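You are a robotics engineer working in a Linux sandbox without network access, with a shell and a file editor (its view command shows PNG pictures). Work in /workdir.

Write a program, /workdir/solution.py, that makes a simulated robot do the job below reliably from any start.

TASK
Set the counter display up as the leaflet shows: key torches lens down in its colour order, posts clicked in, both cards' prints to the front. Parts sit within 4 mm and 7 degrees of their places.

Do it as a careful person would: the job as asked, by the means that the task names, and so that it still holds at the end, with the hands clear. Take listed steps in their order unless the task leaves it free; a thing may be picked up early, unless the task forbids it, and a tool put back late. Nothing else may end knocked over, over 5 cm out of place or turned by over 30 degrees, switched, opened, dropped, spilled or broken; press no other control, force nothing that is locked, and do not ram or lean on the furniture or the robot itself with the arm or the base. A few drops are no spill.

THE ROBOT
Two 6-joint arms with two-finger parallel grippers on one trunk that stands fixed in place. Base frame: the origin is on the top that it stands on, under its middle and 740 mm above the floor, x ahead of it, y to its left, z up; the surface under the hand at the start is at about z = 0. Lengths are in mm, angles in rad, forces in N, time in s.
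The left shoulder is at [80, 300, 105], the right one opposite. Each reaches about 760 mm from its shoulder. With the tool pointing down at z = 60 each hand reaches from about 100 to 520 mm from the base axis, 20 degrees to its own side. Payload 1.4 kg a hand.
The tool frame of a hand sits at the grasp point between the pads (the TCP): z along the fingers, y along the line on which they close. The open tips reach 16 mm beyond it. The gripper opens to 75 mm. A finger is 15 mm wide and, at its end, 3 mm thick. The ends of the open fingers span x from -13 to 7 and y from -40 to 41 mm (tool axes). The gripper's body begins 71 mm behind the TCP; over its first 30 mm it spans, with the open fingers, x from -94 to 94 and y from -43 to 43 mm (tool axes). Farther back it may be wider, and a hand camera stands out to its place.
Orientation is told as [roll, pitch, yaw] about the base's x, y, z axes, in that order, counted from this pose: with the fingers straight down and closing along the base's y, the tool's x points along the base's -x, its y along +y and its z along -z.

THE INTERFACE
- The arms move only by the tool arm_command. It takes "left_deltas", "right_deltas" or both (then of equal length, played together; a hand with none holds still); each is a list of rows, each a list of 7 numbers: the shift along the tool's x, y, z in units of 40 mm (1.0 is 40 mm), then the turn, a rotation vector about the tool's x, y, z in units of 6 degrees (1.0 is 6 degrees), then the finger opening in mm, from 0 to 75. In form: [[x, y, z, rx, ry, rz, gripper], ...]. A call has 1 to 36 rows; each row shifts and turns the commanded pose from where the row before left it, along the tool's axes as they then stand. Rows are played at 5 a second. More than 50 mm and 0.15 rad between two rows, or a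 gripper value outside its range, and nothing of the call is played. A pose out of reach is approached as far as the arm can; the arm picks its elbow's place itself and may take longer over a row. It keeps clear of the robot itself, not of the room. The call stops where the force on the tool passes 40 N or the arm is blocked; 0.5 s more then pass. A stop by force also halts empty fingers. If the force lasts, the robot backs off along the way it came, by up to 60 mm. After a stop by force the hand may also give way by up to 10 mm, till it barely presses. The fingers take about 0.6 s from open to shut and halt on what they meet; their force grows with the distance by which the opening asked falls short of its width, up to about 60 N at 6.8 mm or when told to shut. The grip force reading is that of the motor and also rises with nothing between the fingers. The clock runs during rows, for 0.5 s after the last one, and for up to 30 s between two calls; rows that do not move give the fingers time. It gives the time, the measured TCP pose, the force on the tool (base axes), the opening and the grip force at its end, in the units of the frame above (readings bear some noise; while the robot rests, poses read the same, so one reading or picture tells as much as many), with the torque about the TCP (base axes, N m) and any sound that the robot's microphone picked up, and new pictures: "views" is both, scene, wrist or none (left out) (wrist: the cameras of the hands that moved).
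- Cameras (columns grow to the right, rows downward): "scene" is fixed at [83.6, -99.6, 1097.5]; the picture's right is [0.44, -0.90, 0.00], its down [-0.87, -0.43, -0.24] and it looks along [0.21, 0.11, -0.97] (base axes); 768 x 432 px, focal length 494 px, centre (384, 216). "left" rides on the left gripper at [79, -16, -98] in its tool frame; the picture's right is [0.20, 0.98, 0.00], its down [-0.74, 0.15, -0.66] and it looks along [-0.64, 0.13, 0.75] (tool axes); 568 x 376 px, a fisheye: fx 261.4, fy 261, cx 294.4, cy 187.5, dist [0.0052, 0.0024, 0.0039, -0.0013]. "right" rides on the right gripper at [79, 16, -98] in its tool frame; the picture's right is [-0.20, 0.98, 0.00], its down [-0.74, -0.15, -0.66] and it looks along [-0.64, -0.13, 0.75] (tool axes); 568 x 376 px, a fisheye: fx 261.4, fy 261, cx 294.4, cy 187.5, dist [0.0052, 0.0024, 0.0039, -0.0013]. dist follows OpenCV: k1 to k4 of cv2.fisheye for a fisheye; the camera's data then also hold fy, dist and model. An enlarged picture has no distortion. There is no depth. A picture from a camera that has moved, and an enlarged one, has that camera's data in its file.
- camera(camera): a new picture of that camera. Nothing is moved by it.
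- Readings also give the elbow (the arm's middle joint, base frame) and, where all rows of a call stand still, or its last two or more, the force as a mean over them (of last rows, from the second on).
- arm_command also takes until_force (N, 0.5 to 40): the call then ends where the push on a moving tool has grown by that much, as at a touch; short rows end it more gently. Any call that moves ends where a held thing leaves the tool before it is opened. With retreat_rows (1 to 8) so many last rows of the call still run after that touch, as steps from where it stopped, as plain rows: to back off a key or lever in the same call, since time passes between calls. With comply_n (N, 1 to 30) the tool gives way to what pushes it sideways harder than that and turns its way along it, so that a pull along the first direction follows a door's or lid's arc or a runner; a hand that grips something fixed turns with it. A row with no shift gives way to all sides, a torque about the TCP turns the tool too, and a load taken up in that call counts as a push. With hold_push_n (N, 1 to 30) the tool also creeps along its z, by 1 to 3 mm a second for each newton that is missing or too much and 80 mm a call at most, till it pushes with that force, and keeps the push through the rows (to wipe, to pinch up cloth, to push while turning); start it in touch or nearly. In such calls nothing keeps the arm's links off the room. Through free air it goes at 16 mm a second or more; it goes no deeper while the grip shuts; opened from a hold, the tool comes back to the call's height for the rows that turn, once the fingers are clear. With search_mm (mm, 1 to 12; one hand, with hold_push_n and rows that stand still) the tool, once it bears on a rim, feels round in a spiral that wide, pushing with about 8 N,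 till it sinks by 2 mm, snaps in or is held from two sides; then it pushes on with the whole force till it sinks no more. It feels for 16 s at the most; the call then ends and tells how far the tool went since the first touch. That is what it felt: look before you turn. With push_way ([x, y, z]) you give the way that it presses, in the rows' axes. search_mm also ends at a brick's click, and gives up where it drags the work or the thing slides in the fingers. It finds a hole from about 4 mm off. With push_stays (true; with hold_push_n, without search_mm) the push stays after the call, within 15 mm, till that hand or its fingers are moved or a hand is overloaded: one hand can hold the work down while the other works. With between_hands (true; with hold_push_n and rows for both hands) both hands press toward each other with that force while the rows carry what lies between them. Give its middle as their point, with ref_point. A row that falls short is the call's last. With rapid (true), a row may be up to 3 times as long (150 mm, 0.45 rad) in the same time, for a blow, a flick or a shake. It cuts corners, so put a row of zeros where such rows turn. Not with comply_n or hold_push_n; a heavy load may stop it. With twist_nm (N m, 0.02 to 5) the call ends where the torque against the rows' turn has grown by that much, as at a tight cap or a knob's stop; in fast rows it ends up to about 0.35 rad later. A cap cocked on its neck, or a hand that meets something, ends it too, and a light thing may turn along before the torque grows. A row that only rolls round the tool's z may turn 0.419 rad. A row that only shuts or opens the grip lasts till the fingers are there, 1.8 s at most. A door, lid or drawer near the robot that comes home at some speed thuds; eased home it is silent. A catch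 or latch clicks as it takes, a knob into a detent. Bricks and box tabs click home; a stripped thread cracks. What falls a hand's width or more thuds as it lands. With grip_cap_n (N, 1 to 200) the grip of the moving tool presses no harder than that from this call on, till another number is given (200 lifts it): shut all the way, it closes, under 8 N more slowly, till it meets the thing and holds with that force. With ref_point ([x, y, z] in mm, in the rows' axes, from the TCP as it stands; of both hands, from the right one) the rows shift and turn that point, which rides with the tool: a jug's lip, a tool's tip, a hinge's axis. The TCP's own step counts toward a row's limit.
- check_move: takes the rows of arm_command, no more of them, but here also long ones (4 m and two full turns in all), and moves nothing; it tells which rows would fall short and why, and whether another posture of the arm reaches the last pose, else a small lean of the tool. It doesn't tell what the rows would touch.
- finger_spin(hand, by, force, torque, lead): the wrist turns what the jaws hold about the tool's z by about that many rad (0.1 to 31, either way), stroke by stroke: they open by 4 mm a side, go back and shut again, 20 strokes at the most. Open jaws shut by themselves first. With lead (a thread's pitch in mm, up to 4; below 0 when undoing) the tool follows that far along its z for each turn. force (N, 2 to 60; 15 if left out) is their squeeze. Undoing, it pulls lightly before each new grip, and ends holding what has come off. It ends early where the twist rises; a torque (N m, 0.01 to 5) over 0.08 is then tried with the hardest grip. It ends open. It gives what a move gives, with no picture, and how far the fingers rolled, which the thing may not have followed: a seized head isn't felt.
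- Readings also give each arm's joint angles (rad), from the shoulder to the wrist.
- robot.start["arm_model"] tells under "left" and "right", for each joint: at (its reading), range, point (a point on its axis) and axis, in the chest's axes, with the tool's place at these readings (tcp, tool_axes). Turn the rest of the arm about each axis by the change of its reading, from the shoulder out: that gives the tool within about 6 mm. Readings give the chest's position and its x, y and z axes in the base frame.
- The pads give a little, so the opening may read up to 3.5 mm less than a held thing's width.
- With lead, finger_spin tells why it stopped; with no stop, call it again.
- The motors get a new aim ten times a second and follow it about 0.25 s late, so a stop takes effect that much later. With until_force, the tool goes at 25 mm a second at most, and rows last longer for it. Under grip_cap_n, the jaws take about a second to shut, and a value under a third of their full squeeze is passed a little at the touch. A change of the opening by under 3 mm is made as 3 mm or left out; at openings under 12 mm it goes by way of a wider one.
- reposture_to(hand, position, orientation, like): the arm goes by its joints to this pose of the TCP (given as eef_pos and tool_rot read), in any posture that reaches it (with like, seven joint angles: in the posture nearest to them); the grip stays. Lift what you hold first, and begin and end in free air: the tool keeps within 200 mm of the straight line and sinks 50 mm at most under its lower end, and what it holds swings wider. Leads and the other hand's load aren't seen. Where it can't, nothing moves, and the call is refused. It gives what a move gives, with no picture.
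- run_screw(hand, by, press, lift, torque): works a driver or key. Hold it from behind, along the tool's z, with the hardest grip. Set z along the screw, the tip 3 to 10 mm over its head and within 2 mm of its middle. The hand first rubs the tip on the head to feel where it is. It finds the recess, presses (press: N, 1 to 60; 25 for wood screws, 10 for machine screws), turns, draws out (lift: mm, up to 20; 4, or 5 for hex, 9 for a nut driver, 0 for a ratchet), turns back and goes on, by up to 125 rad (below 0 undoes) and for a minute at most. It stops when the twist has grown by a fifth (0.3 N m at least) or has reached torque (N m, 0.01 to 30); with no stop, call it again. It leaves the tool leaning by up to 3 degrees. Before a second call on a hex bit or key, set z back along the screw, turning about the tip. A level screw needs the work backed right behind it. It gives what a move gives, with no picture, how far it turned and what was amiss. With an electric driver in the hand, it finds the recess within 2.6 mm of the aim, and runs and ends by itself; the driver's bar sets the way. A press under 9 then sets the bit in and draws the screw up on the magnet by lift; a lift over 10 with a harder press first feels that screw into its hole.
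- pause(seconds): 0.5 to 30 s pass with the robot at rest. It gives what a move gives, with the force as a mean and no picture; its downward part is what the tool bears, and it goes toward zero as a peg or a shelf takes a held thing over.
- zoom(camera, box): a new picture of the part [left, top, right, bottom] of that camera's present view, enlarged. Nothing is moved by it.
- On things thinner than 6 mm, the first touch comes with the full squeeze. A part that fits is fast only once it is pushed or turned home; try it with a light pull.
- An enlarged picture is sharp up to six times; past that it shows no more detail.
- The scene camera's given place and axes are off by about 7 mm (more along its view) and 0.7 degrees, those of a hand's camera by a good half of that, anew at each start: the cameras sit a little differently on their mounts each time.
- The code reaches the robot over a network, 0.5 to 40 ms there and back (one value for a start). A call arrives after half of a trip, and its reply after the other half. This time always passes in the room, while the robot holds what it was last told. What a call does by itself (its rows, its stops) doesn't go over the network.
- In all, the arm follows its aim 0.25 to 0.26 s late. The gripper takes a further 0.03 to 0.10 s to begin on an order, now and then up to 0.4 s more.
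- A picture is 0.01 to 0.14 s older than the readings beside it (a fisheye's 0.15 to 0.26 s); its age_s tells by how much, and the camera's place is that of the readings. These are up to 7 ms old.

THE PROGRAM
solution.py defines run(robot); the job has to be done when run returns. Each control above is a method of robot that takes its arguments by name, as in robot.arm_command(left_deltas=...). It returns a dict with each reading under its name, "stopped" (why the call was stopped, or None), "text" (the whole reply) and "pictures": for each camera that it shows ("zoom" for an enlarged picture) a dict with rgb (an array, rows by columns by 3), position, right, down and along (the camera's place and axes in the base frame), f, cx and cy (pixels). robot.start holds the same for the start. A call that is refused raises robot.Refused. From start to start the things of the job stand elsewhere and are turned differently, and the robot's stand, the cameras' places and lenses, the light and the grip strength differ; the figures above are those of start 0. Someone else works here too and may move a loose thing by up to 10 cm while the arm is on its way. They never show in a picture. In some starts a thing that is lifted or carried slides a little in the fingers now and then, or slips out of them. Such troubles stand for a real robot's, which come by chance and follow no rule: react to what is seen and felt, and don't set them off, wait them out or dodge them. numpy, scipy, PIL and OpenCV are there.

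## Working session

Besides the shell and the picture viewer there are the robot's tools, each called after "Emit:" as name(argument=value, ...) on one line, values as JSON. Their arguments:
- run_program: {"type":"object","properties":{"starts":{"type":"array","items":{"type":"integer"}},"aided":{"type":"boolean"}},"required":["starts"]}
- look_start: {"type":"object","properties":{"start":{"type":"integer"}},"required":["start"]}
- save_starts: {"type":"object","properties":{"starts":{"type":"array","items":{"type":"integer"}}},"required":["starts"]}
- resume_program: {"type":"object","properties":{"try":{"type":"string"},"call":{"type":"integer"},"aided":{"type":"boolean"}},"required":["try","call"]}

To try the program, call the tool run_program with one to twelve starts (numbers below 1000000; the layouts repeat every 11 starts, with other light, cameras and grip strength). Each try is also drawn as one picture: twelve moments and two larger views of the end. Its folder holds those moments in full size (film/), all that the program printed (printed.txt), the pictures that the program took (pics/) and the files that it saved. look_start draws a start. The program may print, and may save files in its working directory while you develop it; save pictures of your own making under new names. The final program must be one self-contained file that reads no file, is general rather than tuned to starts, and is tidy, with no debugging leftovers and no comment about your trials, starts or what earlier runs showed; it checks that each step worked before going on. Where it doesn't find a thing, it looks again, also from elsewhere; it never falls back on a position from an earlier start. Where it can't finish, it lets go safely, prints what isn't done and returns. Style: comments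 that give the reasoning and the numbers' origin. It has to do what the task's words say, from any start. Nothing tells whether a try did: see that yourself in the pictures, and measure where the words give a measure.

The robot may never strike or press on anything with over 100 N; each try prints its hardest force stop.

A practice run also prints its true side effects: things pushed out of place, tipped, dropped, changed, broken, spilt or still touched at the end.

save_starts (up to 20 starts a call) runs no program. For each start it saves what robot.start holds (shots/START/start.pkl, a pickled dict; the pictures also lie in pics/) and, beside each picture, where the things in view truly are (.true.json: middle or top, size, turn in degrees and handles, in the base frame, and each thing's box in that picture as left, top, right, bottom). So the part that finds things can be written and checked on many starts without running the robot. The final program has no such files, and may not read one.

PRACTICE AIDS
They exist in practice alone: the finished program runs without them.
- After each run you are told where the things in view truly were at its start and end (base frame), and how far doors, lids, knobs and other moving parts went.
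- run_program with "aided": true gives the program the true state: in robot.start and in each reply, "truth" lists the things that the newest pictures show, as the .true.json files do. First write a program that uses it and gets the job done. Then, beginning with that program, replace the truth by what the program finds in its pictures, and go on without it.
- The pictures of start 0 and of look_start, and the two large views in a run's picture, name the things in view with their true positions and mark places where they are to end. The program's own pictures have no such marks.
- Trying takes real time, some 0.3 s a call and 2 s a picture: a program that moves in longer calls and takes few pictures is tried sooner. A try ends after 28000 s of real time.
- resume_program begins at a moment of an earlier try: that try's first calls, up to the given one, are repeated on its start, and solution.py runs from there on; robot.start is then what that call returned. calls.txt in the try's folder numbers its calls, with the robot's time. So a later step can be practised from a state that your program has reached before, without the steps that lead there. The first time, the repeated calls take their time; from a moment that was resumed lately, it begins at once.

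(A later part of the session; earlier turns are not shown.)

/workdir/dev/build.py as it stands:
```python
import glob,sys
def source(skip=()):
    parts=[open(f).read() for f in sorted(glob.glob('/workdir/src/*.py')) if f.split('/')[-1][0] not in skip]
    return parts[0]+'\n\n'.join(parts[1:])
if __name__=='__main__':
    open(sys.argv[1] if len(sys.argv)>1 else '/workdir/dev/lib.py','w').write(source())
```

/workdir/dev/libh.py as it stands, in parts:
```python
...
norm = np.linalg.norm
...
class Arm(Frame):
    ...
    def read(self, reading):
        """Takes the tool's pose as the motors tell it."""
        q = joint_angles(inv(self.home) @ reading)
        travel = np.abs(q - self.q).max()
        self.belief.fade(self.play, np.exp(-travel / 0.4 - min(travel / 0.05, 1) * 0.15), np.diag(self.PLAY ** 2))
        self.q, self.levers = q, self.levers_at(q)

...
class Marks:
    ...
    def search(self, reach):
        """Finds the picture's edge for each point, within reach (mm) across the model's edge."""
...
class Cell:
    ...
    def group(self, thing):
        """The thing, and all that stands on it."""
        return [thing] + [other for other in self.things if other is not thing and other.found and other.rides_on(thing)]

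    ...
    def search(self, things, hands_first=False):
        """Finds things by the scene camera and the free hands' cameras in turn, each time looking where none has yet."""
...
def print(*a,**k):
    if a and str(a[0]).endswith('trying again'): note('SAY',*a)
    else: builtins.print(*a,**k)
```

```bash
cd /workdir && cat > tmp/st1.py <<'E'
import re,glob,numpy as np,collections
files=[f for r in ('042','048','051','040','041','038') for f in glob.glob('runs/%s_start*/log.txt'%r) if '194' not in f]
print(len(files))
big=[];drift=[];uns=collections.Counter()
for f in files:
    L=open(f).read().split('\n');ctx=''
    for i,l in enumerate(L):
        m=re.search(r'\] > (\w+)(.*)',l)
        if m: ctx=m.group(1)+m.group(2)
        m=re.search(r'glide (\w+) \((.*?)\) miss \[(.*?)\] (\S+) F \[(.*?)\] open (\S+)',l)
        if m:
            d=np.linalg.norm([float(v) for v in m.group(3).split()])
            if d>10: big.append((round(d,1),f[5:-8],i,ctx,m.group(3),m.group(5)))
print(len(big))
c=collections.Counter((b[3].split()[0],int(b[0]//3*3)) for b in big);print(sorted(c.items()))
for b in sorted(big)[::-1][:45]: print(b)
E
python3 tmp/st1.py; sed -n 1,200p dev/mk.py | head -60; ls dev
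```

```text
54
179
[(('grip', 9), 62), (('grip', 12), 44), (('grip', 15), 36), (('grip', 18), 4), (('grip', 21), 2), (('grip', 24), 1), (('grip', 30), 1), (('grip', 36), 1), (('let_go', 9), 3), (('let_go', 12), 2), (('let_go', 18), 1), (('lower', 9), 8), (('lower', 12), 6), (('lower', 15), 3), (('lower', 18), 3), (('lower', 21), 2)]
(np.float64(36.3), '038_start148', 370, 'grip left green torch', ' -7.8   0.3 -35.4', '-2.4, 4.8, -1.8')
(np.float64(30.0), '041_start26', 144, 'grip left base', '-6.3 29.3  1.3', '1.1, 1.3, 3.7')
(np.float64(25.8), '041_start32', 151, 'grip right base', '-24.9   6.6  -0.4', '-4.5, 1.9, 2.0')
(np.float64(23.4), '041_start26', 145, 'grip left base', '-5.2 22.8  1.2', '1.5, 3.0, 6.8')
(np.float64(23.0), '051_start200', 944, 'lower right', ' 6.   0.4 22.2', '-2.1, -0.9, 4.9')
(np.float64(22.7), '051_start200', 945, 'lower right', ' 4.5  0.7 22.2', '-3.0, 0.6, 3.6')
(np.float64(21.6), '041_start26', 146, 'grip left base', '-4.9 20.7  3.5', '-2.1, 4.9, 2.6')
(np.float64(20.2), '041_start32', 152, 'grip right base', '-19.9   3.7  -0.2', '-6.3, 1.7, 2.2')
(np.float64(20.0), '051_start200', 943, 'lower right', ' 4.2 -0.4 19.5', '-2.5, -0.1, 3.9')
(np.float64(19.4), '051_start200', 1251, 'let_go right', ' -8.9   0.9 -17.2', '-9.0, 1.0, -2.3')
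(np.float64(19.4), '041_start32', 153, 'grip right base', '-18.9   4.1   2. ', '-5.0, 0.7, 1.6')
(np.float64(18.8), '048_start182', 607, 'lower left', ' 2.6 -5.6 17.8', '3.7, -6.4, 3.2')
(np.float64(18.4), '041_start31', 818, 'grip right post', '-10.3  -9.1 -12.2', '0.5, 1.8, -0.6')
(np.float64(18.1), '051_start197', 91, 'grip right base', '-17.5   4.7  -0.9', '-3.4, 1.3, 0.5')
(np.float64(18.0), '048_start182', 605, 'lower left', ' 0.5 -4.8 17.3', '1.2, -2.1, 2.7')
(np.float64(17.6), '041_start25', 85, 'grip right base', '-17.2   3.5  -0.7', '0.5, -0.6, 2.1')
(np.float64(17.3), '048_start182', 606, 'lower left', ' 1.1 -3.2 17. ', '-1.1, 1.2, 2.6')
(np.float64(17.2), '041_start31', 634, 'grip right post', ' -9.7  -7.5 -12.1', '1.8, 1.9, 1.5')
(np.float64(16.9), '041_start31', 890, 'grip right post', ' -9.1  -6.9 -12.5', '-2.6, -2.5, -2.3')
(np.float64(16.9), '041_start31', 740, 'grip right post', ' -9.1  -7.5 -12.1', '0.1, -0.8, -2.7')
(np.float64(16.9), '041_start31', 660, 'grip right post', ' -9.6  -8.2 -11.2', '2.1, 1.6, 2.1')
(np.float64(16.8), '041_start31', 715, 'grip right post', ' -9.1  -8.6 -11.2', '-3.2, -1.4, -1.9')
(np.float64(16.6), '041_start31', 817, 'grip right post', ' -8.6  -8.9 -11. ', '0.5, 2.5, 2.7')
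(np.float64(16.5), '041_start31', 865, 'grip right post', ' -6.9  -5.2 -14. ', '0.6, -0.5, -0.6')
(np.float64(16.5), '041_start31', 864, 'grip right post', ' -8.2  -8.3 -11.7', '2.9, 2.4, 1.2')
(np.float64(16.5), '041_start31', 739, 'grip right post', ' -8.7  -7.5 -11.9', '2.6, 3.1, 1.9')
(np.float64(16.4), '041_start31', 919, 'grip right post', ' -8.2  -8.9 -11. ', '-2.1, -1.5, -1.9')
(np.float64(16.4), '040_start13', 113, 'grip right base', '-15.5  -5.3   0.4', '-4.2, -2.6, 0.2')
(np.float64(16.3), '041_start31', 635, 'grip right post', ' -8.4  -7.4 -11.8', '0.2, -0.5, -1.9')
(np.float64(16.2), '048_start186', 97, 'grip right base', '-15.9   3.1  -1.2', '-6.6, 1.4, 0.3')
(np.float64(16.2), '041_start31', 948, 'grip right post', ' -8.   -8.6 -11.1', '-0.4, 1.0, 0.9')
(np.float64(16.2), '041_start31', 766, 'grip right post', ' -7.8  -7.5 -12. ', '1.0, -0.6, -0.9')
(np.float64(16.2), '038_start149', 561, 'lower left', ' 2.2 -4.3 15.5', '1.6, -3.1, 2.9')
(np.float64(16.0), '041_start31', 949, 'grip right post', ' -6.6  -7.6 -12.5', '0.5, 1.4, -0.6')
(np.float64(16.0), '041_start24', 94, 'grip right base', '-15.4   3.    3. ', '-4.6, 1.6, 1.6')
(np.float64(15.9), '041_start31', 661, 'grip right post', ' -8.5  -7.8 -11. ', '0.4, -1.1, -2.9')
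(np.float64(15.8), '041_start31', 891, 'grip right post', ' -6.7  -7.2 -12.4', '-0.3, 0.0, -1.8')
(np.float64(15.8), '041_start31', 842, 'grip right post', ' -6.7  -7.4 -12.2', '-0.9, -1.7, -2.4')
(np.float64(15.8), '038_start148', 134, 'grip right base', '-15.8   0.2  -0.1', '0.3, -2.0, 3.4')
(np.float64(15.7), '051_start201', 88, 'grip right base', '-15.6   2.1  -0.3', '-3.0, -0.5, 0.0')
(np.float64(15.7), '038_start148', 363, 'grip left green torch', ' 3.  -0.7 15.4', '3.1, -2.6, 12.1')
(np.float64(15.6), '051_start197', 93, 'grip right base', '-15.    3.6   2. ', '0.6, -0.4, 2.4')
(np.float64(15.6), '041_start31', 690, 'grip right post', ' -7.7  -7.1 -11.6', '-1.6, -0.9, -3.5')
(np.float64(15.5), '041_start31', 920, 'grip right post', ' -5.8  -6.1 -13. ', '0.3, 0.6, -1.3')
(np.float64(15.4), '041_start25', 87, 'grip right base', '-15.    2.8   2. ', '-1.0, 0.2, 3.4')
"""python3 dev/mk.py STAGES [RESUME]: writes solution.py = sources + hooks + dev/x_all.py"""
import sys;sys.path.insert(0,'/workdir/dev')
from build import source
s=source();open('/workdir/dev/lib.py','w').write(s)
h=open('/workdir/dev/hooks.py').read()
open('/workdir/dev/libh.py','w').write(s+'\n\n'+h)
a=sys.argv[1:]
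head='STAGES=list(%s)\nRESUME=%r\n'%(a[0] if a else 'range(16)','/workdir/runs/%s/state/%s.pkl'%(a[1],a[2]) if len(a)>1 else None)
open('/workdir/solution.py','w').write(s+'\n\n'+h+'\n\n'+head+open('/workdir/dev/x_all.py').read())
__pycache__
build.py
dsum.py
ed.py
err0.pkl
ex.py
fake.py
h1.py
hooks.py
id1.py
id2.py
id3.py
id4.py
id5.py
id6.py
id7.py
id8.py
k0.py
kin.py
lib.py
libh.py
m0.png
m1.png
mk.py
mkd.py
mks.sh
montage.py
near.py
par.py
r2.py
rect.py
sim.py
snap.py
st.py
sum.py
tile.py
torch-17.pkl
torch.pkl
torch17.pkl
v-17.png
v.jpg
v.png
v1.png
v17.png
world.py
x_all.py
x_drop.py
x_press.py
x_self.py
x_sh.py
x_survey.py
```

```bash
cd /workdir && cat > tmp/st2.py <<'E'
import re,glob,numpy as np,collections
files=[f for r in ('042','048','051','040','041','038','037','036') for f in glob.glob('runs/%s_start*/log.txt'%r) if '194' not in f]
big=[];dr=[]
for f in files:
    L=open(f).read().split('\n');ctx='';held={};name={}
    for i,l in enumerate(L):
        m=re.search(r'\] > (\w+)(.*)',l)
        if m:
            ctx=m.group(1)+m.group(2)
            if m.group(1)=='grip': s=m.group(2).split()[0];held[s]=None;name[s]=ctx[5:]
            if m.group(1)=='let_go': held.pop(m.group(2).split()[0],None)
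            if m.group(1) in('set_in','lay_down','hand_over'):
                s=m.group(2).split()[0]
                if s in held and held[s] is None: held[s]=[]
        if 'SAY' in l and 'has left' in l: held.clear()
        m=re.search(r'glide (\w+) \((.*?)\) miss \[(.*?)\] (\S+) F \[(.*?)\] open (\S+)',l)
        if m:
            d=np.array([float(v) for v in m.group(3).split()]);F=np.array(eval('['+m.group(5)+']'));n=np.linalg.norm(d)
            if n>7: big.append((round(float(F@d/n),1),round(float(n),1),f[5:-8],i,ctx))
            s=m.group(1)
            if held.get(s) is not None:
                held[s].append(float(m.group(6)))
                if np.ptp(held[s])>1.2: dr.append((round(float(np.ptp(held[s])),1),f[5:-8],i,name[s],held[s][0],held[s][-1]));held[s]=[held[s][-1]]
for b in sorted(big)[::-1][:14]: print(b)
print(len(files),len(dr))
for b in sorted(dr)[::-1][:30]: print(b)
E
python3 tmp/st2.py; cat dev/hooks.py | head -120
```

```text
(19.2, 13.9, '038_start148', 366, 'grip left green torch')
(16.1, 14.5, '038_start148', 365, 'grip left green torch')
(14.0, 14.9, '038_start148', 364, 'grip left green torch')
(12.6, 15.7, '038_start148', 363, 'grip left green torch')
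(11.5, 7.2, '041_start23', 610, 'lower right')
(10.3, 33.7, '036_start125', 141, 'grip left base')
(9.7, 11.7, '041_start30', 704, 'grip right post')
(8.7, 13.6, '041_start30', 672, 'grip right post')
(8.5, 7.7, '041_start28', 639, 'grip right header card')
(8.1, 11.0, '051_start202', 122, 'grip right base')
(8.1, 7.0, '038_start143', 552, 'lower right')
(7.7, 7.5, '036_start131', 930, 'lower right')
(7.6, 33.5, '036_start125', 142, 'grip left base')
(7.6, 7.1, '038_start143', 551, 'lower right')
76 0
"""dev-only instrumentation, appended to the sources in practice runs"""
import builtins,pickle,time,sys,os,traceback
import warnings;warnings.filterwarnings('ignore',message='Gimbal')
np.set_printoptions(precision=2,suppress=True,linewidth=220)
LIMIT=3000
class Dev:
    n=0;calls=0;t=0;log=None;t0=time.time();truth=None;view=None;cell=None
def note(*a):
    if Dev.log is None: Dev.log=open('log.txt','w')
    Dev.log.write('[%d c%d %.0fs] '%(Dev.n,Dev.calls,time.time()-Dev.t0)+' '.join(str(v) for v in a)+'\n');Dev.log.flush()
def brief(T): return '(%.0f %.0f %.0f | %s)'%(*T[:3,3],' '.join('%.0f'%v for v in Rotation.from_matrix(T[:3,:3]).as_euler('xyz',degrees=True)))
class Wrapped:
    def __init__(s,robot): s.r=robot;s.start=robot.start;s.Refused=robot.Refused;Dev.truth=robot.start.get('truth');RESUME or pickle.dump(robot.start,open('start.pkl','wb'))
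    def __getattr__(s,name):
        def f(**k):
            if time.time()-Dev.t0>LIMIT: raise SystemError('too long')
            Dev.calls+=1;r=getattr(s.r,name)(**k);Dev.truth=r.get('truth') or Dev.truth
            if name=='zoom': Dev.picture=r['pictures']['zoom'];Dev.cam=k['camera']
            else:
                Dev.reply={a:b for a,b in r.items() if a not in('pictures','truth')}
                extra=[l for l in r['text'].split('\n') if not l.startswith(('time','left_','right_','chest','left joints','right joints')) and 'stops so far' not in l]
                if extra or r['stopped']: note('  >>',name,r['stopped'],extra)
            return r
        return f
def overlay(view,marks,x=None):
    b=view.camera.belief;x0=b.x
    if x is not None: b.x=x
    im=getattr(view,'im',None)
    if im is None: im=np.clip(view.rgb[:,:,::-1]*1.15,0,255).astype(np.uint8)
    for m in marks:
        for p,o in zip(m.projection()[0],m.agreement()): cv2.circle(im,tuple(np.round(p*16).astype(int).clip(-99999,99999)),14,(0,255,0) if o else (0,0,255),-1,cv2.LINE_AA,4)
    b.x=x0;view.im=im;return im
_vi=View.__init__
def _view_init(s,*a):
    _vi(s,*a);Dev.n+=1;s.n=Dev.n;Dev.view=s
View.__init__=_view_init
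def snapshot(name=None):
    c=Dev.cell;os.makedirs('snap',exist_ok=True)
    d=dict(x=c.belief.x,P=c.belief.P.astype(np.float64),picture={k:v for k,v in Dev.picture.items() if k!='rgb'},png=cv2.imencode('.png',Dev.picture['rgb'])[1],cam=Dev.cam,truth=Dev.truth,
      things=[(t.name,t.found,t.home,t.slack,None if t.parent is None else (t.parent.side if isinstance(t.parent,Arm) else c.things.index(t.parent))) for t in c.things],
      hands={k:(h.q,h.levers,h.opening,h.camera.home,h.aim,None if h.held is None else c.things.index(h.held)) for k,h in c.hands.items()},scene=c.scene_camera.home,wall=c.side_wall,far_left=c.far_left,tints=c.tints)
    pickle.dump(d,open('snap/%s.pkl'%(name or '%03d'%Dev.n),'wb'))
_cv=Cell.view
def _cell_view(s,*a,**k):
    v=_cv(s,*a,**k);Dev.cell=s;snapshot();return v
Cell.view=_cell_view
_seek=Fit.seek
def _fit_seek(s,*a,**k):
    r=_seek(s,*a,**k)
    if not getattr(Dev,'quiet',False):
        os.makedirs('look',exist_ok=True);im=overlay(s.view,s.marks,s.x);cv2.imwrite('look/%03d.jpg'%s.view.n,im)
        b=s.belief;before=[inv(s.view.camera.pose)@t.pose for t in s.things];x0=b.x;b.x=s.x;after=[inv(s.view.camera.pose)@t.pose for t in s.things];b.x=x0
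        note('  fit',Dev.cam,getattr(s.things[0],'name','finger')+'+'*(len(s.things)-1),'match %.2f surprise %.0f n %d'%(s.match,s.surprise,sum(map(len,s.marks))),'moved',' '.join('%.1f/%.1f'%(apart(p,q)[0],apart(p,q)[1]/DEG) for p,q in zip(before[:1],after)))
    return r
Fit.seek=_fit_seek
_rec=recognise
def recognise(view,groups,spot,wary):
    Dev.quiet=True
    try: doubt=_rec(view,groups,spot,wary)
    finally: Dev.quiet=False
    group=([g for g in groups if g[0].found]+groups)[0];r=group[0].found
    f=Fit(view,group,view.camera.belief.P);f.refine(f.start,(.8,));os.makedirs('look',exist_ok=True);cv2.imwrite('look/%03d.jpg'%view.n,overlay(view,f.marks,f.x))
    note('  rec',Dev.cam,group[0].name,spot.round(),r,'match %.2f colour %.2f'%(f.match,colour_match(f)) if r else '',brief(group[0].pose) if r else 'doubt' if doubt else '');return doubt
TRUE={'base':'display base','post':'display post','cap':'post cap'}
def versus(t):
    n='key torch' if 'torch' in t.name else TRUE.get(t.name,t.name);c=[x for x in Dev.truth or [] if x['name']==n]
    if not c: return ''
    x=min(c,key=lambda x:norm(x['centre']-t.centre));y=np.arctan2(t.pose[1,0],t.pose[0,0])/DEG
    return 'vs truth %s'%(t.centre-x['centre']).round(1)+('' if 'torch' in n else ' yaw %.1f tilt %s'%((y-x['yaw']+180)%360-180,x['tilt']))

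def _named():
    G=globals();N={}
    for k,v in G.items():
        if isinstance(v,type) and v.__module__==Belief.__module__: N['class',k]=v
    for v in list(G.values())+list(TORCHES.values()):
        if isinstance(v,Kind): N['kind',v.name]=v;N['shape',v.name]=v.shape
    return N
def save(name=None):
    c=Dev.cell;os.makedirs('state',exist_ok=True);ids={id(v):k for k,v in _named().items()};ids[id(c.robot)]=('robot',)
    class P(pickle.Pickler):
        def persistent_id(s,o): return ids.get(id(o))
    with open('state/%s.pkl'%(name or Dev.calls),'wb') as f: P(f).dump((c,Dev.n,Dev.calls,Dev.truth))
def restore(robot,path):
    N=_named();N['robot',]=robot
    class U(pickle.Unpickler):
        def persistent_load(s,k): return N[tuple(k)]
    c,Dev.n,Dev.calls,Dev.truth=U(open(path,'rb')).load();Dev.cell=c;return c

_pr=Hand.press
def _press(s,posture,point,force):
    r=_pr(s,posture,point,force);note('    press',force,'F',Dev.reply[s.side+'_contact_force'],'moved',(s.pose[:3,3]-s.frames_at(posture)[6][:3,3]).round(1),'open',s.opening);return r
Hand.press=_press

def traced(cls,names):
    for name in names:
        def wrap(f,name=name):
            def g(s,*a,**k):
                def show(v): return v.side if isinstance(v,Arm) else v.name if isinstance(v,Thing) else ''
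                note('>',name,*filter(None,map(show,(s,)+a)))
                try: r=f(s,*a,**k)
                except Trouble as e: note('<',name,'TROUBLE',e);raise
                if name in('lower',): note('<',name,r)
                return r
            return g
        setattr(cls,name,wrap(getattr(cls,name)))
traced(Worker,['take','grip','set_in','hand_over','lay_down','move','clear_away','lower','let_go','second_eye','press_home','press_anew']);traced(Hand,['park'])
_ns=Plan.next_step
def _next(s,seat,*a,**k):
    r=_ns(s,seat,*a,**k);note('PLAN',s.thing.name,r[0].side,r[1],'cost %.1f'%s.cost,'at',brief(s.thing.pose),brief(r[2][0]) if r[1]=='take' else '');return r
Plan.next_step=_next
_gl=Hand.glide
def _glide(s,pose,*a,**k):
    r=_gl(s,pose,*a,**k);d=to_vector(inv(pose)@s.pose);note('    glide',s.side,brief(pose),'miss',(s.pose[:3,3]-pose[:3,3]).round(1),'%.1f'%(norm(d[3:])/DEG),'F',r[s.side+'_contact_force'],'open',s.opening);return r
Hand.glide=_glide
_br=Worker.bring
def _bring(s,thing,seat):
    _br(s,thing,seat);d,a=seat.miss(thing);note('DONE',thing.name,'miss %.1f %.1f'%(d,a/DEG),versus(thing))
Worker.bring=_bring
for _n in('take','set_in','hand_over','lay_down'):
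    def _w(f):
```

```bash
cd /workdir && grep -n "DONE\|SAY" runs/051_start200/log.txt | cut -c1-150; sed -n 925,1000p runs/051_start200/log.txt | cut -c1-150
```

```text
154:[85 c148 385s] DONE low step miss 0.6 0.1 
203:[96 c180 448s] DONE tall step miss 0.5 0.2 
211:[100 c186 463s] DONE low step miss 0.6 0.1 
212:[100 c186 463s] DONE tall step miss 0.5 0.2 
276:[115 c237 545s] DONE green torch miss 0.6 0.7 
357:[132 c300 642s] SAY the purple torch does not go into its seat; trying again
388:[140 c320 674s] DONE purple torch miss 0.6 1.0 
455:[155 c367 752s] DONE red torch miss 0.5 2.4 
534:[174 c432 976s] DONE yellow torch miss 0.8 1.3 
598:[189 c480 1067s] DONE red torch miss 0.8 1.3 
672:[204 c536 1165s] DONE yellow torch miss 0.2 2.2 
739:[219 c588 1258s] DONE green torch miss 0.5 2.4 
808:[234 c642 1365s] DONE purple torch miss 0.9 2.2 
895:[255 c700 1467s] DONE post miss 0.0 0.0 
990:[266 c762 1568s] DONE post miss 0.0 0.0 
1071:[280 c822 1916s] DONE header card miss 0.2 0.2 
1122:[291 c859 1972s] DONE cap miss 0.3 0.3 
1178:[301 c897 2029s] DONE cap miss 0.4 0.0 
1232:[312 c930 2153s] DONE price card miss 0.7 0.3 
1258:[315 c946 2180s] DONE low step miss 0.6 0.1 
1259:[315 c946 2180s] DONE tall step miss 0.6 0.1 
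1260:[315 c946 2180s] DONE green torch miss 0.6 0.9 
1261:[315 c946 2180s] DONE purple torch miss 0.6 1.2 
1262:[315 c946 2180s] DONE red torch miss 0.7 2.2 
1263:[315 c946 2180s] DONE yellow torch miss 0.8 1.2 
1264:[315 c946 2180s] DONE red torch miss 0.8 1.4 
1265:[315 c946 2180s] DONE yellow torch miss 0.2 2.0 
1266:[315 c946 2180s] DONE green torch miss 0.6 2.1 
1267:[315 c946 2180s] DONE purple torch miss 0.9 2.4 
1268:[315 c946 2180s] DONE post miss 0.1 0.1 
1269:[315 c946 2180s] DONE post miss 0.0 0.1 
1270:[315 c946 2180s] DONE header card miss 0.4 0.3 
1271:[315 c946 2180s] DONE cap miss 0.3 0.3 
1272:[315 c946 2180s] DONE cap miss 0.5 0.1 
1273:[315 c946 2180s] DONE price card miss 0.7 0.3 
[260 c719 1501s]     glide right (428 -234 172 | -179 75 178) miss [0.2 1.3 1. ] 0.5 F [-1.7, -0.6, -1.7] open 13.2
[260 c720 1501s]     glide right (428 -234 172 | -179 75 178) miss [ 0.4 -2.3  0.2] 0.5 F [-0.1, 1.1, -2.7] open 13.2
[260 c721 1502s]     glide right (428 -234 172 | -179 75 178) miss [-1.   0.2 -2. ] 0.4 F [-1.3, -0.3, -1.3] open 13.2
[260 c722 1502s]     glide right (428 -234 172 | -179 75 178) miss [ 0.9 -1.   0.2] 0.4 F [-1.2, 0.3, 2.6] open 13.2
[261 c723 1505s]   fit left base match 0.81 surprise 0 n 238 moved 0.2/0.0
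[261 c723 1506s]   fit left base match 0.80 surprise 0 n 236 moved 1.4/0.8
[261 c723 1508s]   fit left base match 0.80 surprise 0 n 236 moved 2.2/0.9
[261 c723 1508s]   fit left post match 0.95 surprise 4 n 254 moved 1.6/0.3
[262 c724 1509s]   fit right base match 0.00 surprise 0 n 0 moved 0.0/0.0
[262 c724 1510s]   fit right base match 0.00 surprise 0 n 0 moved 0.0/0.0
[262 c724 1510s]   fit right base match 0.00 surprise 0 n 0 moved 0.0/0.0
[262 c724 1510s]   UNSEEN base
[262 c724 1510s]   fit right post match 0.96 surprise 1 n 274 moved 0.5/0.1
[262 c725 1511s]     glide right (428 -234 171 | -179 75 178) miss [0.2 0.1 0.9] 0.4 F [0.9, 0.3, 0.7] open 13.2
[262 c726 1511s]     glide right (428 -234 171 | -179 75 178) miss [-0.7 -0.6 -1.7] 0.5 F [-1.0, 0.3, -0.4] open 13.2
[262 c727 1512s]     glide right (428 -234 171 | -179 75 178) miss [ 0.7 -1.  -0.7] 0.3 F [-2.6, -0.4, -2.2] open 13.2
[262 c728 1512s]     glide right (428 -234 171 | -179 75 178) miss [ 0.2  0.5 -1. ] 0.3 F [0.8, 0.6, -0.9] open 13.2
[262 c729 1513s]     glide right (428 -234 171 | -179 75 178) miss [-0.4 -0.2 -1. ] 0.3 F [-0.4, -0.1, -0.6] open 13.2
[262 c730 1514s]     glide right (428 -234 163 | -179 75 178) miss [0.7 0.4 4.4] 0.4 F [-1.9, -0.7, 1.8] open 13.2
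[262 c731 1515s]     glide right (428 -234 147 | -179 75 178) miss [ 4.2 -0.4 19.5] 2.9 F [-2.5, -0.1, 3.9] open 13.2
[262 c732 1516s]     glide right (428 -234 144 | -179 75 178) miss [ 6.   0.4 22.2] 3.6 F [-2.1, -0.9, 4.9] open 13.2
[262 c733 1517s]     glide right (430 -234 144 | -179 75 178) miss [ 4.5  0.7 22.2] 3.6 F [-3.0, 0.6, 3.6] open 13.2
[262 c734 1518s]     glide right (428 -232 144 | -179 75 178) miss [ 4.6 -0.6 13.7] 2.4 F [0.6, -2.2, -0.6] open 13.2
[262 c735 1519s]     glide right (427 -234 144 | -179 75 178) miss [ 6.1  0.9 13.7] 2.3 F [3.4, -0.2, 0.2] open 13.2
[262 c736 1520s]     glide right (428 -235 144 | -179 75 178) miss [ 4.8  1.  12.2] 2.5 F [1.9, 0.3, 1.1] open 13.2
[262 c737 1521s]     glide right (430 -234 144 | -179 75 178) miss [3.8 0.4 9.9] 2.1 F [-0.4, -0.1, -0.4] open 13.2
[262 c737 1521s] < lower True
[262 c737 1521s] > press_home right
[262 c740 1534s]   >> arm_command stopped in row 17 (right hand): the arm was blocked; the commanded pose is now the measured one ['stopped in row 17 
[262 c741 1536s]     press 2 F [1.1, -1.1, 1.6] moved [-2.2  1.8 -4.7] open 13.2
[262 c741 1536s] > let_go right
[262 c742 1537s]     glide right (432 -232 149 | -179 75 178) miss [-0.   0.9  0.4] 0.3 F [-0.5, -1.8, -0.3] open 13.2
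[262 c744 1540s]     glide right (428 -231 193 | -177 74 -179) miss [ -3.2   0.8 -11.4] 2.8 F [-2.2, -1.2, -2.8] open 22.3
[262 c745 1542s]     glide right (425 -230 231 | -174 71 -177) miss [ 0.2  3.3 -5.2] 1.1 F [-2.5, -1.9, -2.6] open 22.3
[263 c746 1543s]   fit left base match 0.00 surprise 0 n 0 moved 0.0/0.0
[263 c746 1543s]   fit left base match 0.00 surprise 0 n 0 moved 0.0/0.0
[263 c746 1543s]   fit left base match 0.00 surprise 0 n 0 moved 0.0/0.0
[263 c746 1543s]   UNSEEN base
[263 c746 1543s]   fit left post match 0.00 surprise 0 n 0 moved 0.0/0.0
[263 c746 1543s]   fit left post match 0.00 surprise 0 n 0 moved 0.0/0.0
[263 c746 1543s]   fit left post match 0.00 surprise 0 n 0 moved 0.0/0.0
[263 c746 1543s]   UNSEEN post
[264 c747 1544s]   fit right base match 0.00 surprise 0 n 0 moved 0.0/0.0
[264 c747 1544s]   fit right base match 0.00 surprise 0 n 0 moved 0.0/0.0
[264 c747 1544s]   fit right base match 0.00 surprise 0 n 0 moved 0.0/0.0
[264 c747 1544s]   UNSEEN base
[264 c747 1545s]   fit right post match 0.96 surprise 2 n 346 moved 1.9/0.2
[264 c747 1545s] STATE 747
[264 c747 1545s] > press_anew post
[264 c747 1546s] > grip right post
[265 c749 1551s]   fit right base++++ match 0.92 surprise 2 n 1212 moved 0.8/0.1
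[265 c750 1551s]     glide right (421 -233 179 | -180 24 177) miss [ 0.4  0.4 -3.9] 1.2 F [1.7, 0.8, 1.6] open 30.2
[265 c751 1552s]     glide right (421 -233 179 | -180 24 177) miss [ 0.1  0.3 -1.9] 0.4 F [4.6, 1.0, 2.0] open 30.2
[266 c752 1553s]   fit right base+ match 0.95 surprise 3 n 508 moved 1.2/0.1
[266 c752 1554s]   fit right post match 0.93 surprise 0 n 324 moved 0.1/0.1
[266 c753 1554s]     glide right (431 -234 156 | -180 24 177) miss [-1.4 -0.3  1.5] 0.1 F [-0.3, 1.2, 0.1] open 30.2
[266 c754 1555s]     glide right (431 -234 156 | -180 24 177) miss [ 0.1  1.  -0.3] 0.3 F [2.7, 1.1, 2.0] open 30.2
[266 c755 1555s]     glide right (431 -234 156 | -180 24 177) miss [-0.4 -0.3 -0.9] 0.2 F [-0.1, 0.4, -1.2] open 30.2
[266 c756 1556s] > press_home right
[266 c758 1561s]   >> arm_command None ['heard: snap']
[266 c758 1561s]     press 16 F [0.7, 1.2, 16.2] moved [-1.7 -0.1 -3.5] open 13.2
[266 c759 1564s]     press 2 F [0.7, 1.7, 1.6] moved [ 0.1  0.3 -1.3] open 13.2
[266 c759 1564s] > let_go right
[266 c760 1566s]     glide right (431 -234 153 | 180 24 177) miss [0.1 0.  0.3] 0.1 F [1.6, 1.8, 0.2] open 13.2
[266 c762 1568s]     glide right (409 -233 198 | 180 24 177) miss [ 0.3 -1.7 -1.1] 0.3 F [1.7, 0.3, 1.1] open 22.3
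[266 c762 1568s] DONE post miss 0.0 0.0 
[266 c762 1568s] > draw_rack_near
[266 c762 1568s] > put_all_down
[266 c762 1715s] > move rack right
[266 c762 1715s] > park left
[266 c763 1727s] > grip right rack
[267 c765 1732s]   fit right rack++ match 0.87 surprise 2 n 888 moved 1.8/0.3
[267 c766 1733s]     glide right (515 -566 50 | -180 36 178) miss [-2.3  1.8 -3. ] 1.0 F [0.8, -1.1, 1.5] open 42.2
[267 c767 1733s]     glide right (515 -566 50 | -180 36 178) miss [-1.3 -1.2 -1.9] 0.5 F [-2.4, 1.9, -0.2] open 42.2
[267 c768 1734s]     glide right (515 -566 50 | -180 36 178) miss [-0.6 -1.2 -0.9] 0.3 F [1.2, -0.7, -0.9] open 42.2
[268 c769 1736s]   fit right rack match 0.77 surprise 1 n 226 moved 1.0/0.1
```

```bash
cd /workdir && ls runs/051_start200/ runs/051_start200/film; sed -n 745,812p runs/051_start200/log.txt | cut -c1-150
```

```text
runs/051_start200/:
calls.txt
film
film.png
log.txt
look
pics
printed.txt
snap
solution.py
start.pkl
state

runs/051_start200/film:
00_0s.png
01_37s.png
02_102s.png
03_148s.png
04_213s.png
05_302s.png
06_470s.png
07_666s.png
08_825s.png
09_964s.png
10_1210s.png
11_1386s.png
[220 c592 1265s]     glide left (377 51 45 | -180 21 -177) miss [0.5 1.3 1.4] 0.5 F [1.9, -2.4, 1.7] open 34.2
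[221 c593 1267s]   fit left purple torch match 0.98 surprise 1 n 448 moved 0.9/0.1
[221 c594 1267s]     glide left (377 51 20 | -180 21 -177) miss [-0.5  0.8  1.6] 0.2 F [0.7, -0.2, 0.4] open 34.2
[221 c595 1267s]     glide left (377 51 20 | -180 21 -177) miss [0.5 0.1 0.8] 0.3 F [0.4, -0.2, 1.6] open 34.2
[221 c597 1269s]     glide left (378 51 49 | 180 21 -177) miss [-0.1  0.1 -4.5] 0.9 F [2.4, -2.6, -0.8] open 25.2
[222 c598 1271s]   fit left purple torch match 0.99 surprise 3 n 403 moved 1.7/0.7
[222 c598 1271s] STATE 598
[222 c598 1272s] PLAN purple torch left hand over cost 4.1 at (375 52 38 | 104 -75 80) 
[222 c598 1272s] > hand_over left
[223 c600 1277s]   fit left purple torch match 0.98 surprise 0 n 405 moved 0.5/0.1
[223 c600 1277s] > grip right purple torch
[224 c602 1283s]   fit right purple torch match 0.86 surprise 2 n 243 moved 1.5/0.3
[224 c603 1284s]     glide right (217 -52 170 | -135 25 -19) miss [-2.  -0.1  1.1] 0.2 F [0.3, -0.1, 1.3] open 39.5
[224 c604 1285s]     glide right (217 -52 170 | -135 25 -19) miss [-0.2  0.3  0.4] 0.3 F [-0.3, 0.3, -0.6] open 39.5
[225 c605 1287s]   fit right purple torch match 0.86 surprise 1 n 282 moved 1.3/0.2
[225 c606 1289s]     glide right (216 -33 154 | -135 25 -19) miss [ 1.  -1.1  0.3] 0.4 F [0.9, -1.7, 0.0] open 39.5
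[225 c607 1290s]     glide right (216 -33 154 | -135 25 -19) miss [-0.7 -0.8 -1.7] 0.4 F [-1.1, 0.0, -1.4] open 39.5
[225 c608 1291s]     glide right (216 -32 154 | -135 25 -19) miss [-0.3  0.6 -0.9] 0.4 F [-0.6, -1.1, -0.9] open 39.5
[225 c609 1292s] > let_go left
[225 c610 1292s]     glide left (222 4 128 | -168 70 82) miss [-0.5 -0.3 -0.1] 0.1 F [0.7, 0.5, -0.1] open 25.2
[225 c612 1295s]     glide left (237 39 160 | -168 70 83) miss [-1.2 -1.   0.3] 0.2 F [-1.1, 0.6, 0.4] open 34.2
[226 c613 1297s]   fit right purple torch match 0.96 surprise 4 n 293 moved 2.4/2.1
[226 c613 1297s] STATE 613
[226 c613 1297s] PLAN purple torch right set in cost 0.0 at (220 1 122 | 20 -39 48) 
[226 c613 1297s] > set_in right
[227 c616 1309s]   fit right base++ match 0.80 surprise 0 n 777 moved 0.5/0.1
[227 c616 1316s]   fit right base++ match 0.80 surprise 1 n 779 moved 0.7/0.1
[227 c616 1322s]   fit right base++ match 0.82 surprise 0 n 783 moved 0.8/0.2
[228 c617 1325s]   fit right purple torch match 0.83 surprise 0 n 305 moved 0.1/0.1
[228 c618 1326s]     glide right (404 -324 89 | -179 13 -93) miss [3.  0.6 1.3] 0.4 F [3.7, -0.7, 1.3] open 22.3
[228 c619 1326s]     glide right (404 -324 89 | -179 13 -93) miss [-1.4  0.4 -2.5] 0.4 F [1.2, -0.2, -0.8] open 22.3
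[228 c619 1326s] > second_eye right
[228 c620 1331s] > lower right
[228 c621 1331s]     glide right (404 -324 85 | -179 13 -93) miss [ 0.5 -0.4  0.3] 0.2 F [4.4, -0.2, 0.0] open 22.3
[229 c622 1336s]   fit left base+ match 0.89 surprise 0 n 144 moved 0.1/0.2
[229 c622 1337s]   fit left purple torch match 0.94 surprise 6 n 186 moved 2.3/0.2
[230 c623 1339s]   fit right base+ match 0.91 surprise 6 n 598 moved 1.8/0.3
[230 c623 1340s]   fit right purple torch match 0.79 surprise 3 n 305 moved 0.5/0.0
[230 c624 1341s]     glide right (404 -325 83 | -179 13 -93) miss [-0.7  0.1 -0.2] 0.1 F [0.6, -0.3, -1.6] open 22.3
[230 c625 1342s]     glide right (404 -325 83 | -179 13 -93) miss [-0.2  0.9  0.4] 0.3 F [4.3, -1.7, 0.8] open 22.3
[230 c626 1343s]     glide right (404 -325 83 | -179 13 -93) miss [-0.5 -1.  -0.5] 0.3 F [-2.4, 0.7, -0.9] open 22.3
[230 c627 1343s]     glide right (404 -325 83 | -179 13 -93) miss [0.9 0.9 1.8] 0.4 F [4.8, -0.9, 0.6] open 22.3
[230 c628 1344s]     glide right (404 -325 83 | -179 13 -93) miss [ 0.7 -0.6  0.1] 0.4 F [0.3, 0.6, 0.2] open 22.3
[231 c629 1348s]   fit left base+ match 0.90 surprise 0 n 119 moved 0.1/0.1
[231 c629 1349s]   fit left purple torch match 0.97 surprise 2 n 188 moved 0.8/0.1
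[232 c630 1351s]   fit right base+ match 0.90 surprise 4 n 572 moved 1.4/0.1
[232 c630 1351s]   fit right purple torch match 0.82 surprise 3 n 318 moved 0.5/0.0
[232 c631 1352s]     glide right (403 -325 81 | -179 13 -93) miss [ 0.8 -0.7 -0.6] 0.2 F [0.3, -0.1, 1.5] open 22.3
[232 c632 1353s]     glide right (403 -325 81 | -179 13 -93) miss [-1.7  0.4 -2.1] 0.5 F [-4.4, 0.3, -1.9] open 22.3
[232 c633 1353s]     glide right (403 -325 81 | -179 13 -93) miss [ 1.1 -0.7  2.2] 0.3 F [5.3, -0.9, 1.1] open 22.3
[232 c634 1354s]     glide right (403 -325 81 | -179 13 -93) miss [ 0.4 -1.5 -0.3] 0.1 F [4.5, 0.8, 1.5] open 22.3
[232 c635 1354s]     glide right (403 -325 81 | -179 13 -93) miss [ 0.2  0.2 -0.8] 0.2 F [1.8, 0.0, 0.0] open 22.3
[232 c636 1356s]     glide right (403 -325 73 | -179 13 -93) miss [0.  0.2 3.3] 0.2 F [-0.8, 0.0, 0.2] open 22.3
[232 c637 1357s]     glide right (403 -325 62 | -179 13 -93) miss [-0.   0.6  2.2] 0.2 F [0.9, -0.3, 4.0] open 22.3
[232 c637 1357s] < lower True
[232 c637 1357s] > let_go right
[232 c638 1357s]     glide right (403 -325 65 | -179 13 -93) miss [-0.2  0.2  0.5] 0.0 F [-1.5, -0.2, -0.6] open 22.3
[232 c640 1360s]     glide right (402 -336 114 | -179 13 -93) miss [-0.3  0.6 -0.8] 0.4 F [3.1, 0.5, -0.4] open 31.3
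[233 c641 1363s]   fit left base+ match 0.91 surprise 1 n 120 moved 0.3/0.1
[233 c641 1363s]   fit left purple torch match 0.98 surprise 1 n 272 moved 1.2/1.9
[234 c642 1364s]   fit right base+ match 0.93 surprise 1 n 608 moved 0.7/0.1
[234 c642 1365s]   fit right purple torch match 0.94 surprise 2 n 267 moved 0.5/0.4
[234 c642 1365s] STATE 642
[234 c642 1365s] DONE purple torch miss 0.9 2.2 
[234 c642 1365s] > look_over
[235 c644 1370s]   fit right base++ match 0.84 surprise 0 n 685 moved 0.1/0.1
[235 c644 1372s]   fit right base++ match 0.86 surprise 1 n 666 moved 0.6/0.2
[236 c645 1374s]   fit right low step match 0.90 surprise 0 n 242 moved 0.1/0.0
```

```bash
cd /workdir && sed -n 108,215p src/d_parts.py
```

```text
ON_SIDES = (turn(x=np.pi / 2), turn(x=-np.pi / 2))
BOTH_WAYS = (np.eye(4), HALF_TURN)


def base_kind():
    solids = [plate(116, 72, 6, BASE_TOP)] + collar(0, -63.2, 40.6, 2, wall(3.7, BASE_TOP, 19.6, 1.5))
    blocks = [block((-116, 116), (-72, 72), (0, BASE_TOP), 6), block((-44.3, 44.3), (-68.9, -57.5), (0, 19.6))]
    for y in (20.9, -29.1):
        solids += collar(0, y, 96.65, 20.63, wall(3.2, BASE_TOP, 14.7, 1.2))
    for x in (-100, 100):
        solids += collar(x, 59.05, 9.2, 7.2, wall(3.6, BASE_TOP, 30, 1.5))
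        blocks += [block((x - 12.8, x + 12.8), (48.2, 69.9), (0, 30)), block((0.966 * x, x), (-53, 44.7), (0, 14.7))]
    blocks += [block((-100, 100), ys, (0, 14.7)) for ys in ((-53, -49.7), (-8.5, 0.3), (41.5, 44.7))]
    # It is too wide for the hand; the two ribs between its pockets run over its centre of mass.
    grasps = pinches((0, -4.1, 13.4), Y, -Z, 8.8, 1.5, (0, 8, 16), room=9)
    return Kind("base", Shape(painted(solids, "navy")), blocks, grasps=grasps, squeeze=60)


def step_kind(name, height):
    deck = height - CUP_DEPTH
    shape = Shape(painted([box((-96, 96), (-20, 20), (0, deck))] + [p for x in CUPS for p in cup(x, deck)], "white"))
    blocks = [block((-96, 96), (-20, 20), (0, deck))] + [block((x - 17, x + 17), (-17, 17), (deck, height), 17) for x in CUPS]
    grasps = pinches((0, 0, max(deck - 10, 5)), Y, -Z, 40, 8 if deck > 15 else 1.5, LEANS, room=6)
    for x, angle in itertools.product(CUPS[1:3], range(0, 180, 30)):
        grasps += pinches((x, 0, height - 5), level(angle), -Z, 34, 6, LEANS, 0.5 + deck / 30, room=4.5)
    grasps += pinches((0, 0, deck / 2), Y, Z, 40, 8, LEANS, 2, room=6)  # for a step that lies upside down
    # At the end of its reach the hand leans far outward, for which only the rim of a cup leaves room.
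    makeshifts = [grasp for x, angle in itertools.product(CUPS, range(0, 180, 30))
                  for grasp in pinches((x, 0, height - 3), level(angle), -Z, 34, 3, (-45, -30, -15, 24, 36, 48), 3 + abs(x) / 30, room=4)]
    # On its side it is taken across a cup, or from a cup's rim to the underside.
    for x, side in itertools.product(CUPS, (Y, -Y)):
        makeshifts += pinches((x, 0, height - 5), X, -side, 34, 4, LEANS, 2 + abs(x) / 15, room=4)
        makeshifts += pinches((x, 0, height / 2) + 14 * side, Z, -side, height, 8, LEANS, 2 + abs(x) / 15, room=6)
    return Kind(name, shape, blocks, lying(shape, np.eye(4), *ON_SIDES, turn(x=np.pi)), grasps, 35, BOTH_WAYS, makeshifts=makeshifts)


def torch_kind(colour):
    """Its z runs from the lens to the tail, and its white crank lies toward -y."""
    head = [oval(r, -r, r, z) for r, z in ((12.9, 0), (12.65, 7), (12.3, 14), (10.35, 22))]
    body = [oval(*s, 2.2) for s in ((9.6, -10, 10.5, 22), (9.7, -13.8, 14.6, 26), (10.6, -15.2, 17, 31), (11.6, -15.6, 17.9, 38),
                                    (11.4, -15.8, 17.7, 45), (10.45, -15.1, 16.5, 51), (8.85, -12, 14.1, 56),
                                    (6.7, -8.1, 10.7, 59.5), (3.3, -1.8, 5.8, 62.4))]
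    rim = oval(6.6, -19.2, 18.3, 0, 3.4)[:, :2]
    crank = [(k * x - 0.4 - 0.02 * z, y, 40.5 + m * z) for x, z in rim
             for k, y, m in ((1, -13.4, 1), (0.86, -17.2 + 1.6 * max(0, z / 18.5) ** 2 - 0.02 * z, 0.9))]
    lens = [Piece(np.vstack([oval(r, -r, r, z) for z in (front, 1)]), name) for r, front, name in ((10.4, -0.04, "grey"), (8.95, -0.08, "white"))]
    shape = Shape(painted([np.vstack(head), np.vstack(body)], colour) + [Piece(crank, "white")] + lens, True)
    blocks = [block((-12.8, 12.8), (-12.8, 12.8), (0, 23), 12.8), block((-11.5, 11.5), (-15, 18), (25, 56), 10.5),
              block((-7, 7), (-10, 13), (56, 62.5), 6), block((-5, 5), (-18, -12), (22, 50), 3), block((-4, 4), (-16.4, -12), (50, 59), 2)]
    # It lies on its head's rim and its body, rolled 15 degrees toward the crank.
    rests = [shift(z=12.8) @ turn(y=93 * DEG) @ turn(z=roll * DEG) for roll in (165, 15)] + [np.eye(4)]
    # The flats of the body are for setting it in; the head is for picking it up. Neither touches the crank or
    # the switch beside the neck.
    grasps = [(T, w, o, cost + 3 * (T[1, 0] > 0)) for T, w, o, cost in pinches((0, 0, 42), X, -Z, 23, 10, (0, 15, 25, 35, 50))]
    for angle in (-30, -15, 0, 15, 30, 150, 165, 180, 195, 210):
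        grasps += pinches((0, 0, 8), level(angle + 90), -level(angle), 25.3, 7.5, LEANS)
    # Close to an arm's foot the camera may bar these; then it is drawn out by its round belly or by its two ends.
    makeshifts = []
    for angle in (-15, 0, 15, 165, 180, 195):
        makeshifts += pinches((0, 1, 31.2), Z, -level(angle), 62.4, 3, LEANS, 4)
        for skew, width, cost in ((0, 35, 2.5), (-0.6, 38, 5), (0.6, 38, 5)):
            makeshifts += pinches((0, 0, 42), unit(level(angle + 90) + skew * Z), -level(angle), width, 4, LEANS, cost)
    return Kind(colour + " torch", shape, blocks, rests, grasps, 20, flats=X, makeshifts=makeshifts)


def post_kind():
    top = POST_LENGTH
    lips = [[(x * hx, s * y, z) for x in (1, -1) for hx, y, z in (
        (9, 2.1, GROOVE_FOOT), (9, 7, GROOVE_FOOT), (9, 7, top - 3), (9, 2.1, top - 3), (8, 6, top), (8, 3.65, top))] for s in (1, -1)]
    web = [(x * hx, s * 2.1, z) for x in (1, -1) for s in (1, -1) for hx, z in ((3.1, GROOVE_FOOT), (3.1, top - 3.2), (1.55, top))]
    shape = Shape(painted([box((-9, 9), (-7, 7), (0, GROOVE_FOOT)), web] + lips, "white"))
    grasps, makeshifts = [], []
    for closing, across, width in ((X, Y, 18), (Y, X, 14)):
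        # From a lean of 36 degrees on, the post's foot is out of the camera's view.
        for leans, cost in ((LEANS[:6], 0), (LEANS[6:] + (75,), 1.5)):
            grasps += pinches((0, 0, top - 16), closing, -Z, width, 10, leans, cost)
        for side in (across, -across):
            grasps += pinches((0, 0, 85), closing, side, width, 3.5, LEANS, 2)
            # A fallen post may lie close to other things, which leave only its upper edges or one end free.
            for z, depth in itertools.product((12, 35, 60, 85, 105, 125, 145), (2, -3)):
                makeshifts += pinches((0, 0, z), closing, side, width, depth, (-36, -15, 0, 15, 36), 3 + abs(z - 75) / 15 - depth / 3)
    return Kind("post", shape, [block((-9, 9), (-7, 7), (0, top))],
                lying(shape, np.eye(4), ON_SIDES[0], turn(y=np.pi / 2)), grasps, 40, BOTH_WAYS, fronts=(X, -X),
                makeshifts=makeshifts, slants=[spin(axis, angle * DEG) for axis in (0, 1) for angle in (-65, -35, 35, 65)])


def card_kind(name, hx, height, prints):
    """A card with the patches of its print, (colour, corners), on the side toward -y."""
    face = [(s * x, z) for s in (1, -1) for x, z in ((hx - 2.5, 0), (hx, 4), (hx, height))]
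    pieces = [Piece([(x, y, z) for x, z in face for y in (-1.5, 1.5)], "white")]
    pieces += [Piece([(x, y, z) for x, z in corners for y in (-1.52 - 0.01 * k, -1.4)], colour)
               for k, (colour, corners) in enumerate(prints)]
    shape = Shape(pieces)
    depth = height / 10
    grasps = pinches((0, 0, height - depth), Y, -Z, 3, depth, range(-60, 61, 10), room=7)
    for x in (-0.45 * hx, 0.45 * hx):  # off the middle it is less steady, but two hands can hold it at once
        grasps += pinches((x, 0, height - depth), Y, -Z, 3, depth, range(-60, 61, 15), 4, room=7)
    # A fallen card is taken by its faces wherever it stands free, or else gently by its long edges.
    makeshifts = [grasp for side in (X, -X) for grasp in pinches(height / 2 * Z - (hx - 5) * side, Y, side, 3, 5, LEANS, 4, room=7)]
    for x in hx * np.linspace(-0.8, 0.8, 5):
        for z, side in ((4, Z), (height - 4, -Z)):
            makeshifts += pinches((x, 0, z), Y, side, 3, 4, range(-60, 61, 20), 4 + abs(x) / 15, room=7)
        # The second of these ends over the card; from there the fingers go down as far as they can.
        for side, (depth, cost) in itertools.product((Y, -Y), ((4, 6), (-5, 10))):
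            makeshifts += pinches((x, 0, height / 2), Z, side, height, depth, (-30, -15, 0, 15, 30), cost + abs(x) / 15, room=6)
    return Kind(name, shape, [block((-hx, hx), (-1.5, 1.5), (0, height))], lying(shape, *ON_SIDES), grasps, 20,
                signs=["white", "grey"] + [colour for colour, _ in prints], flats=Y, makeshifts=makeshifts, fronts=(-Y, 0.7 * Y),
                slants=[turn(x=angle * DEG) for angle in range(0, 360, 30) if angle % 180 != 90])
```

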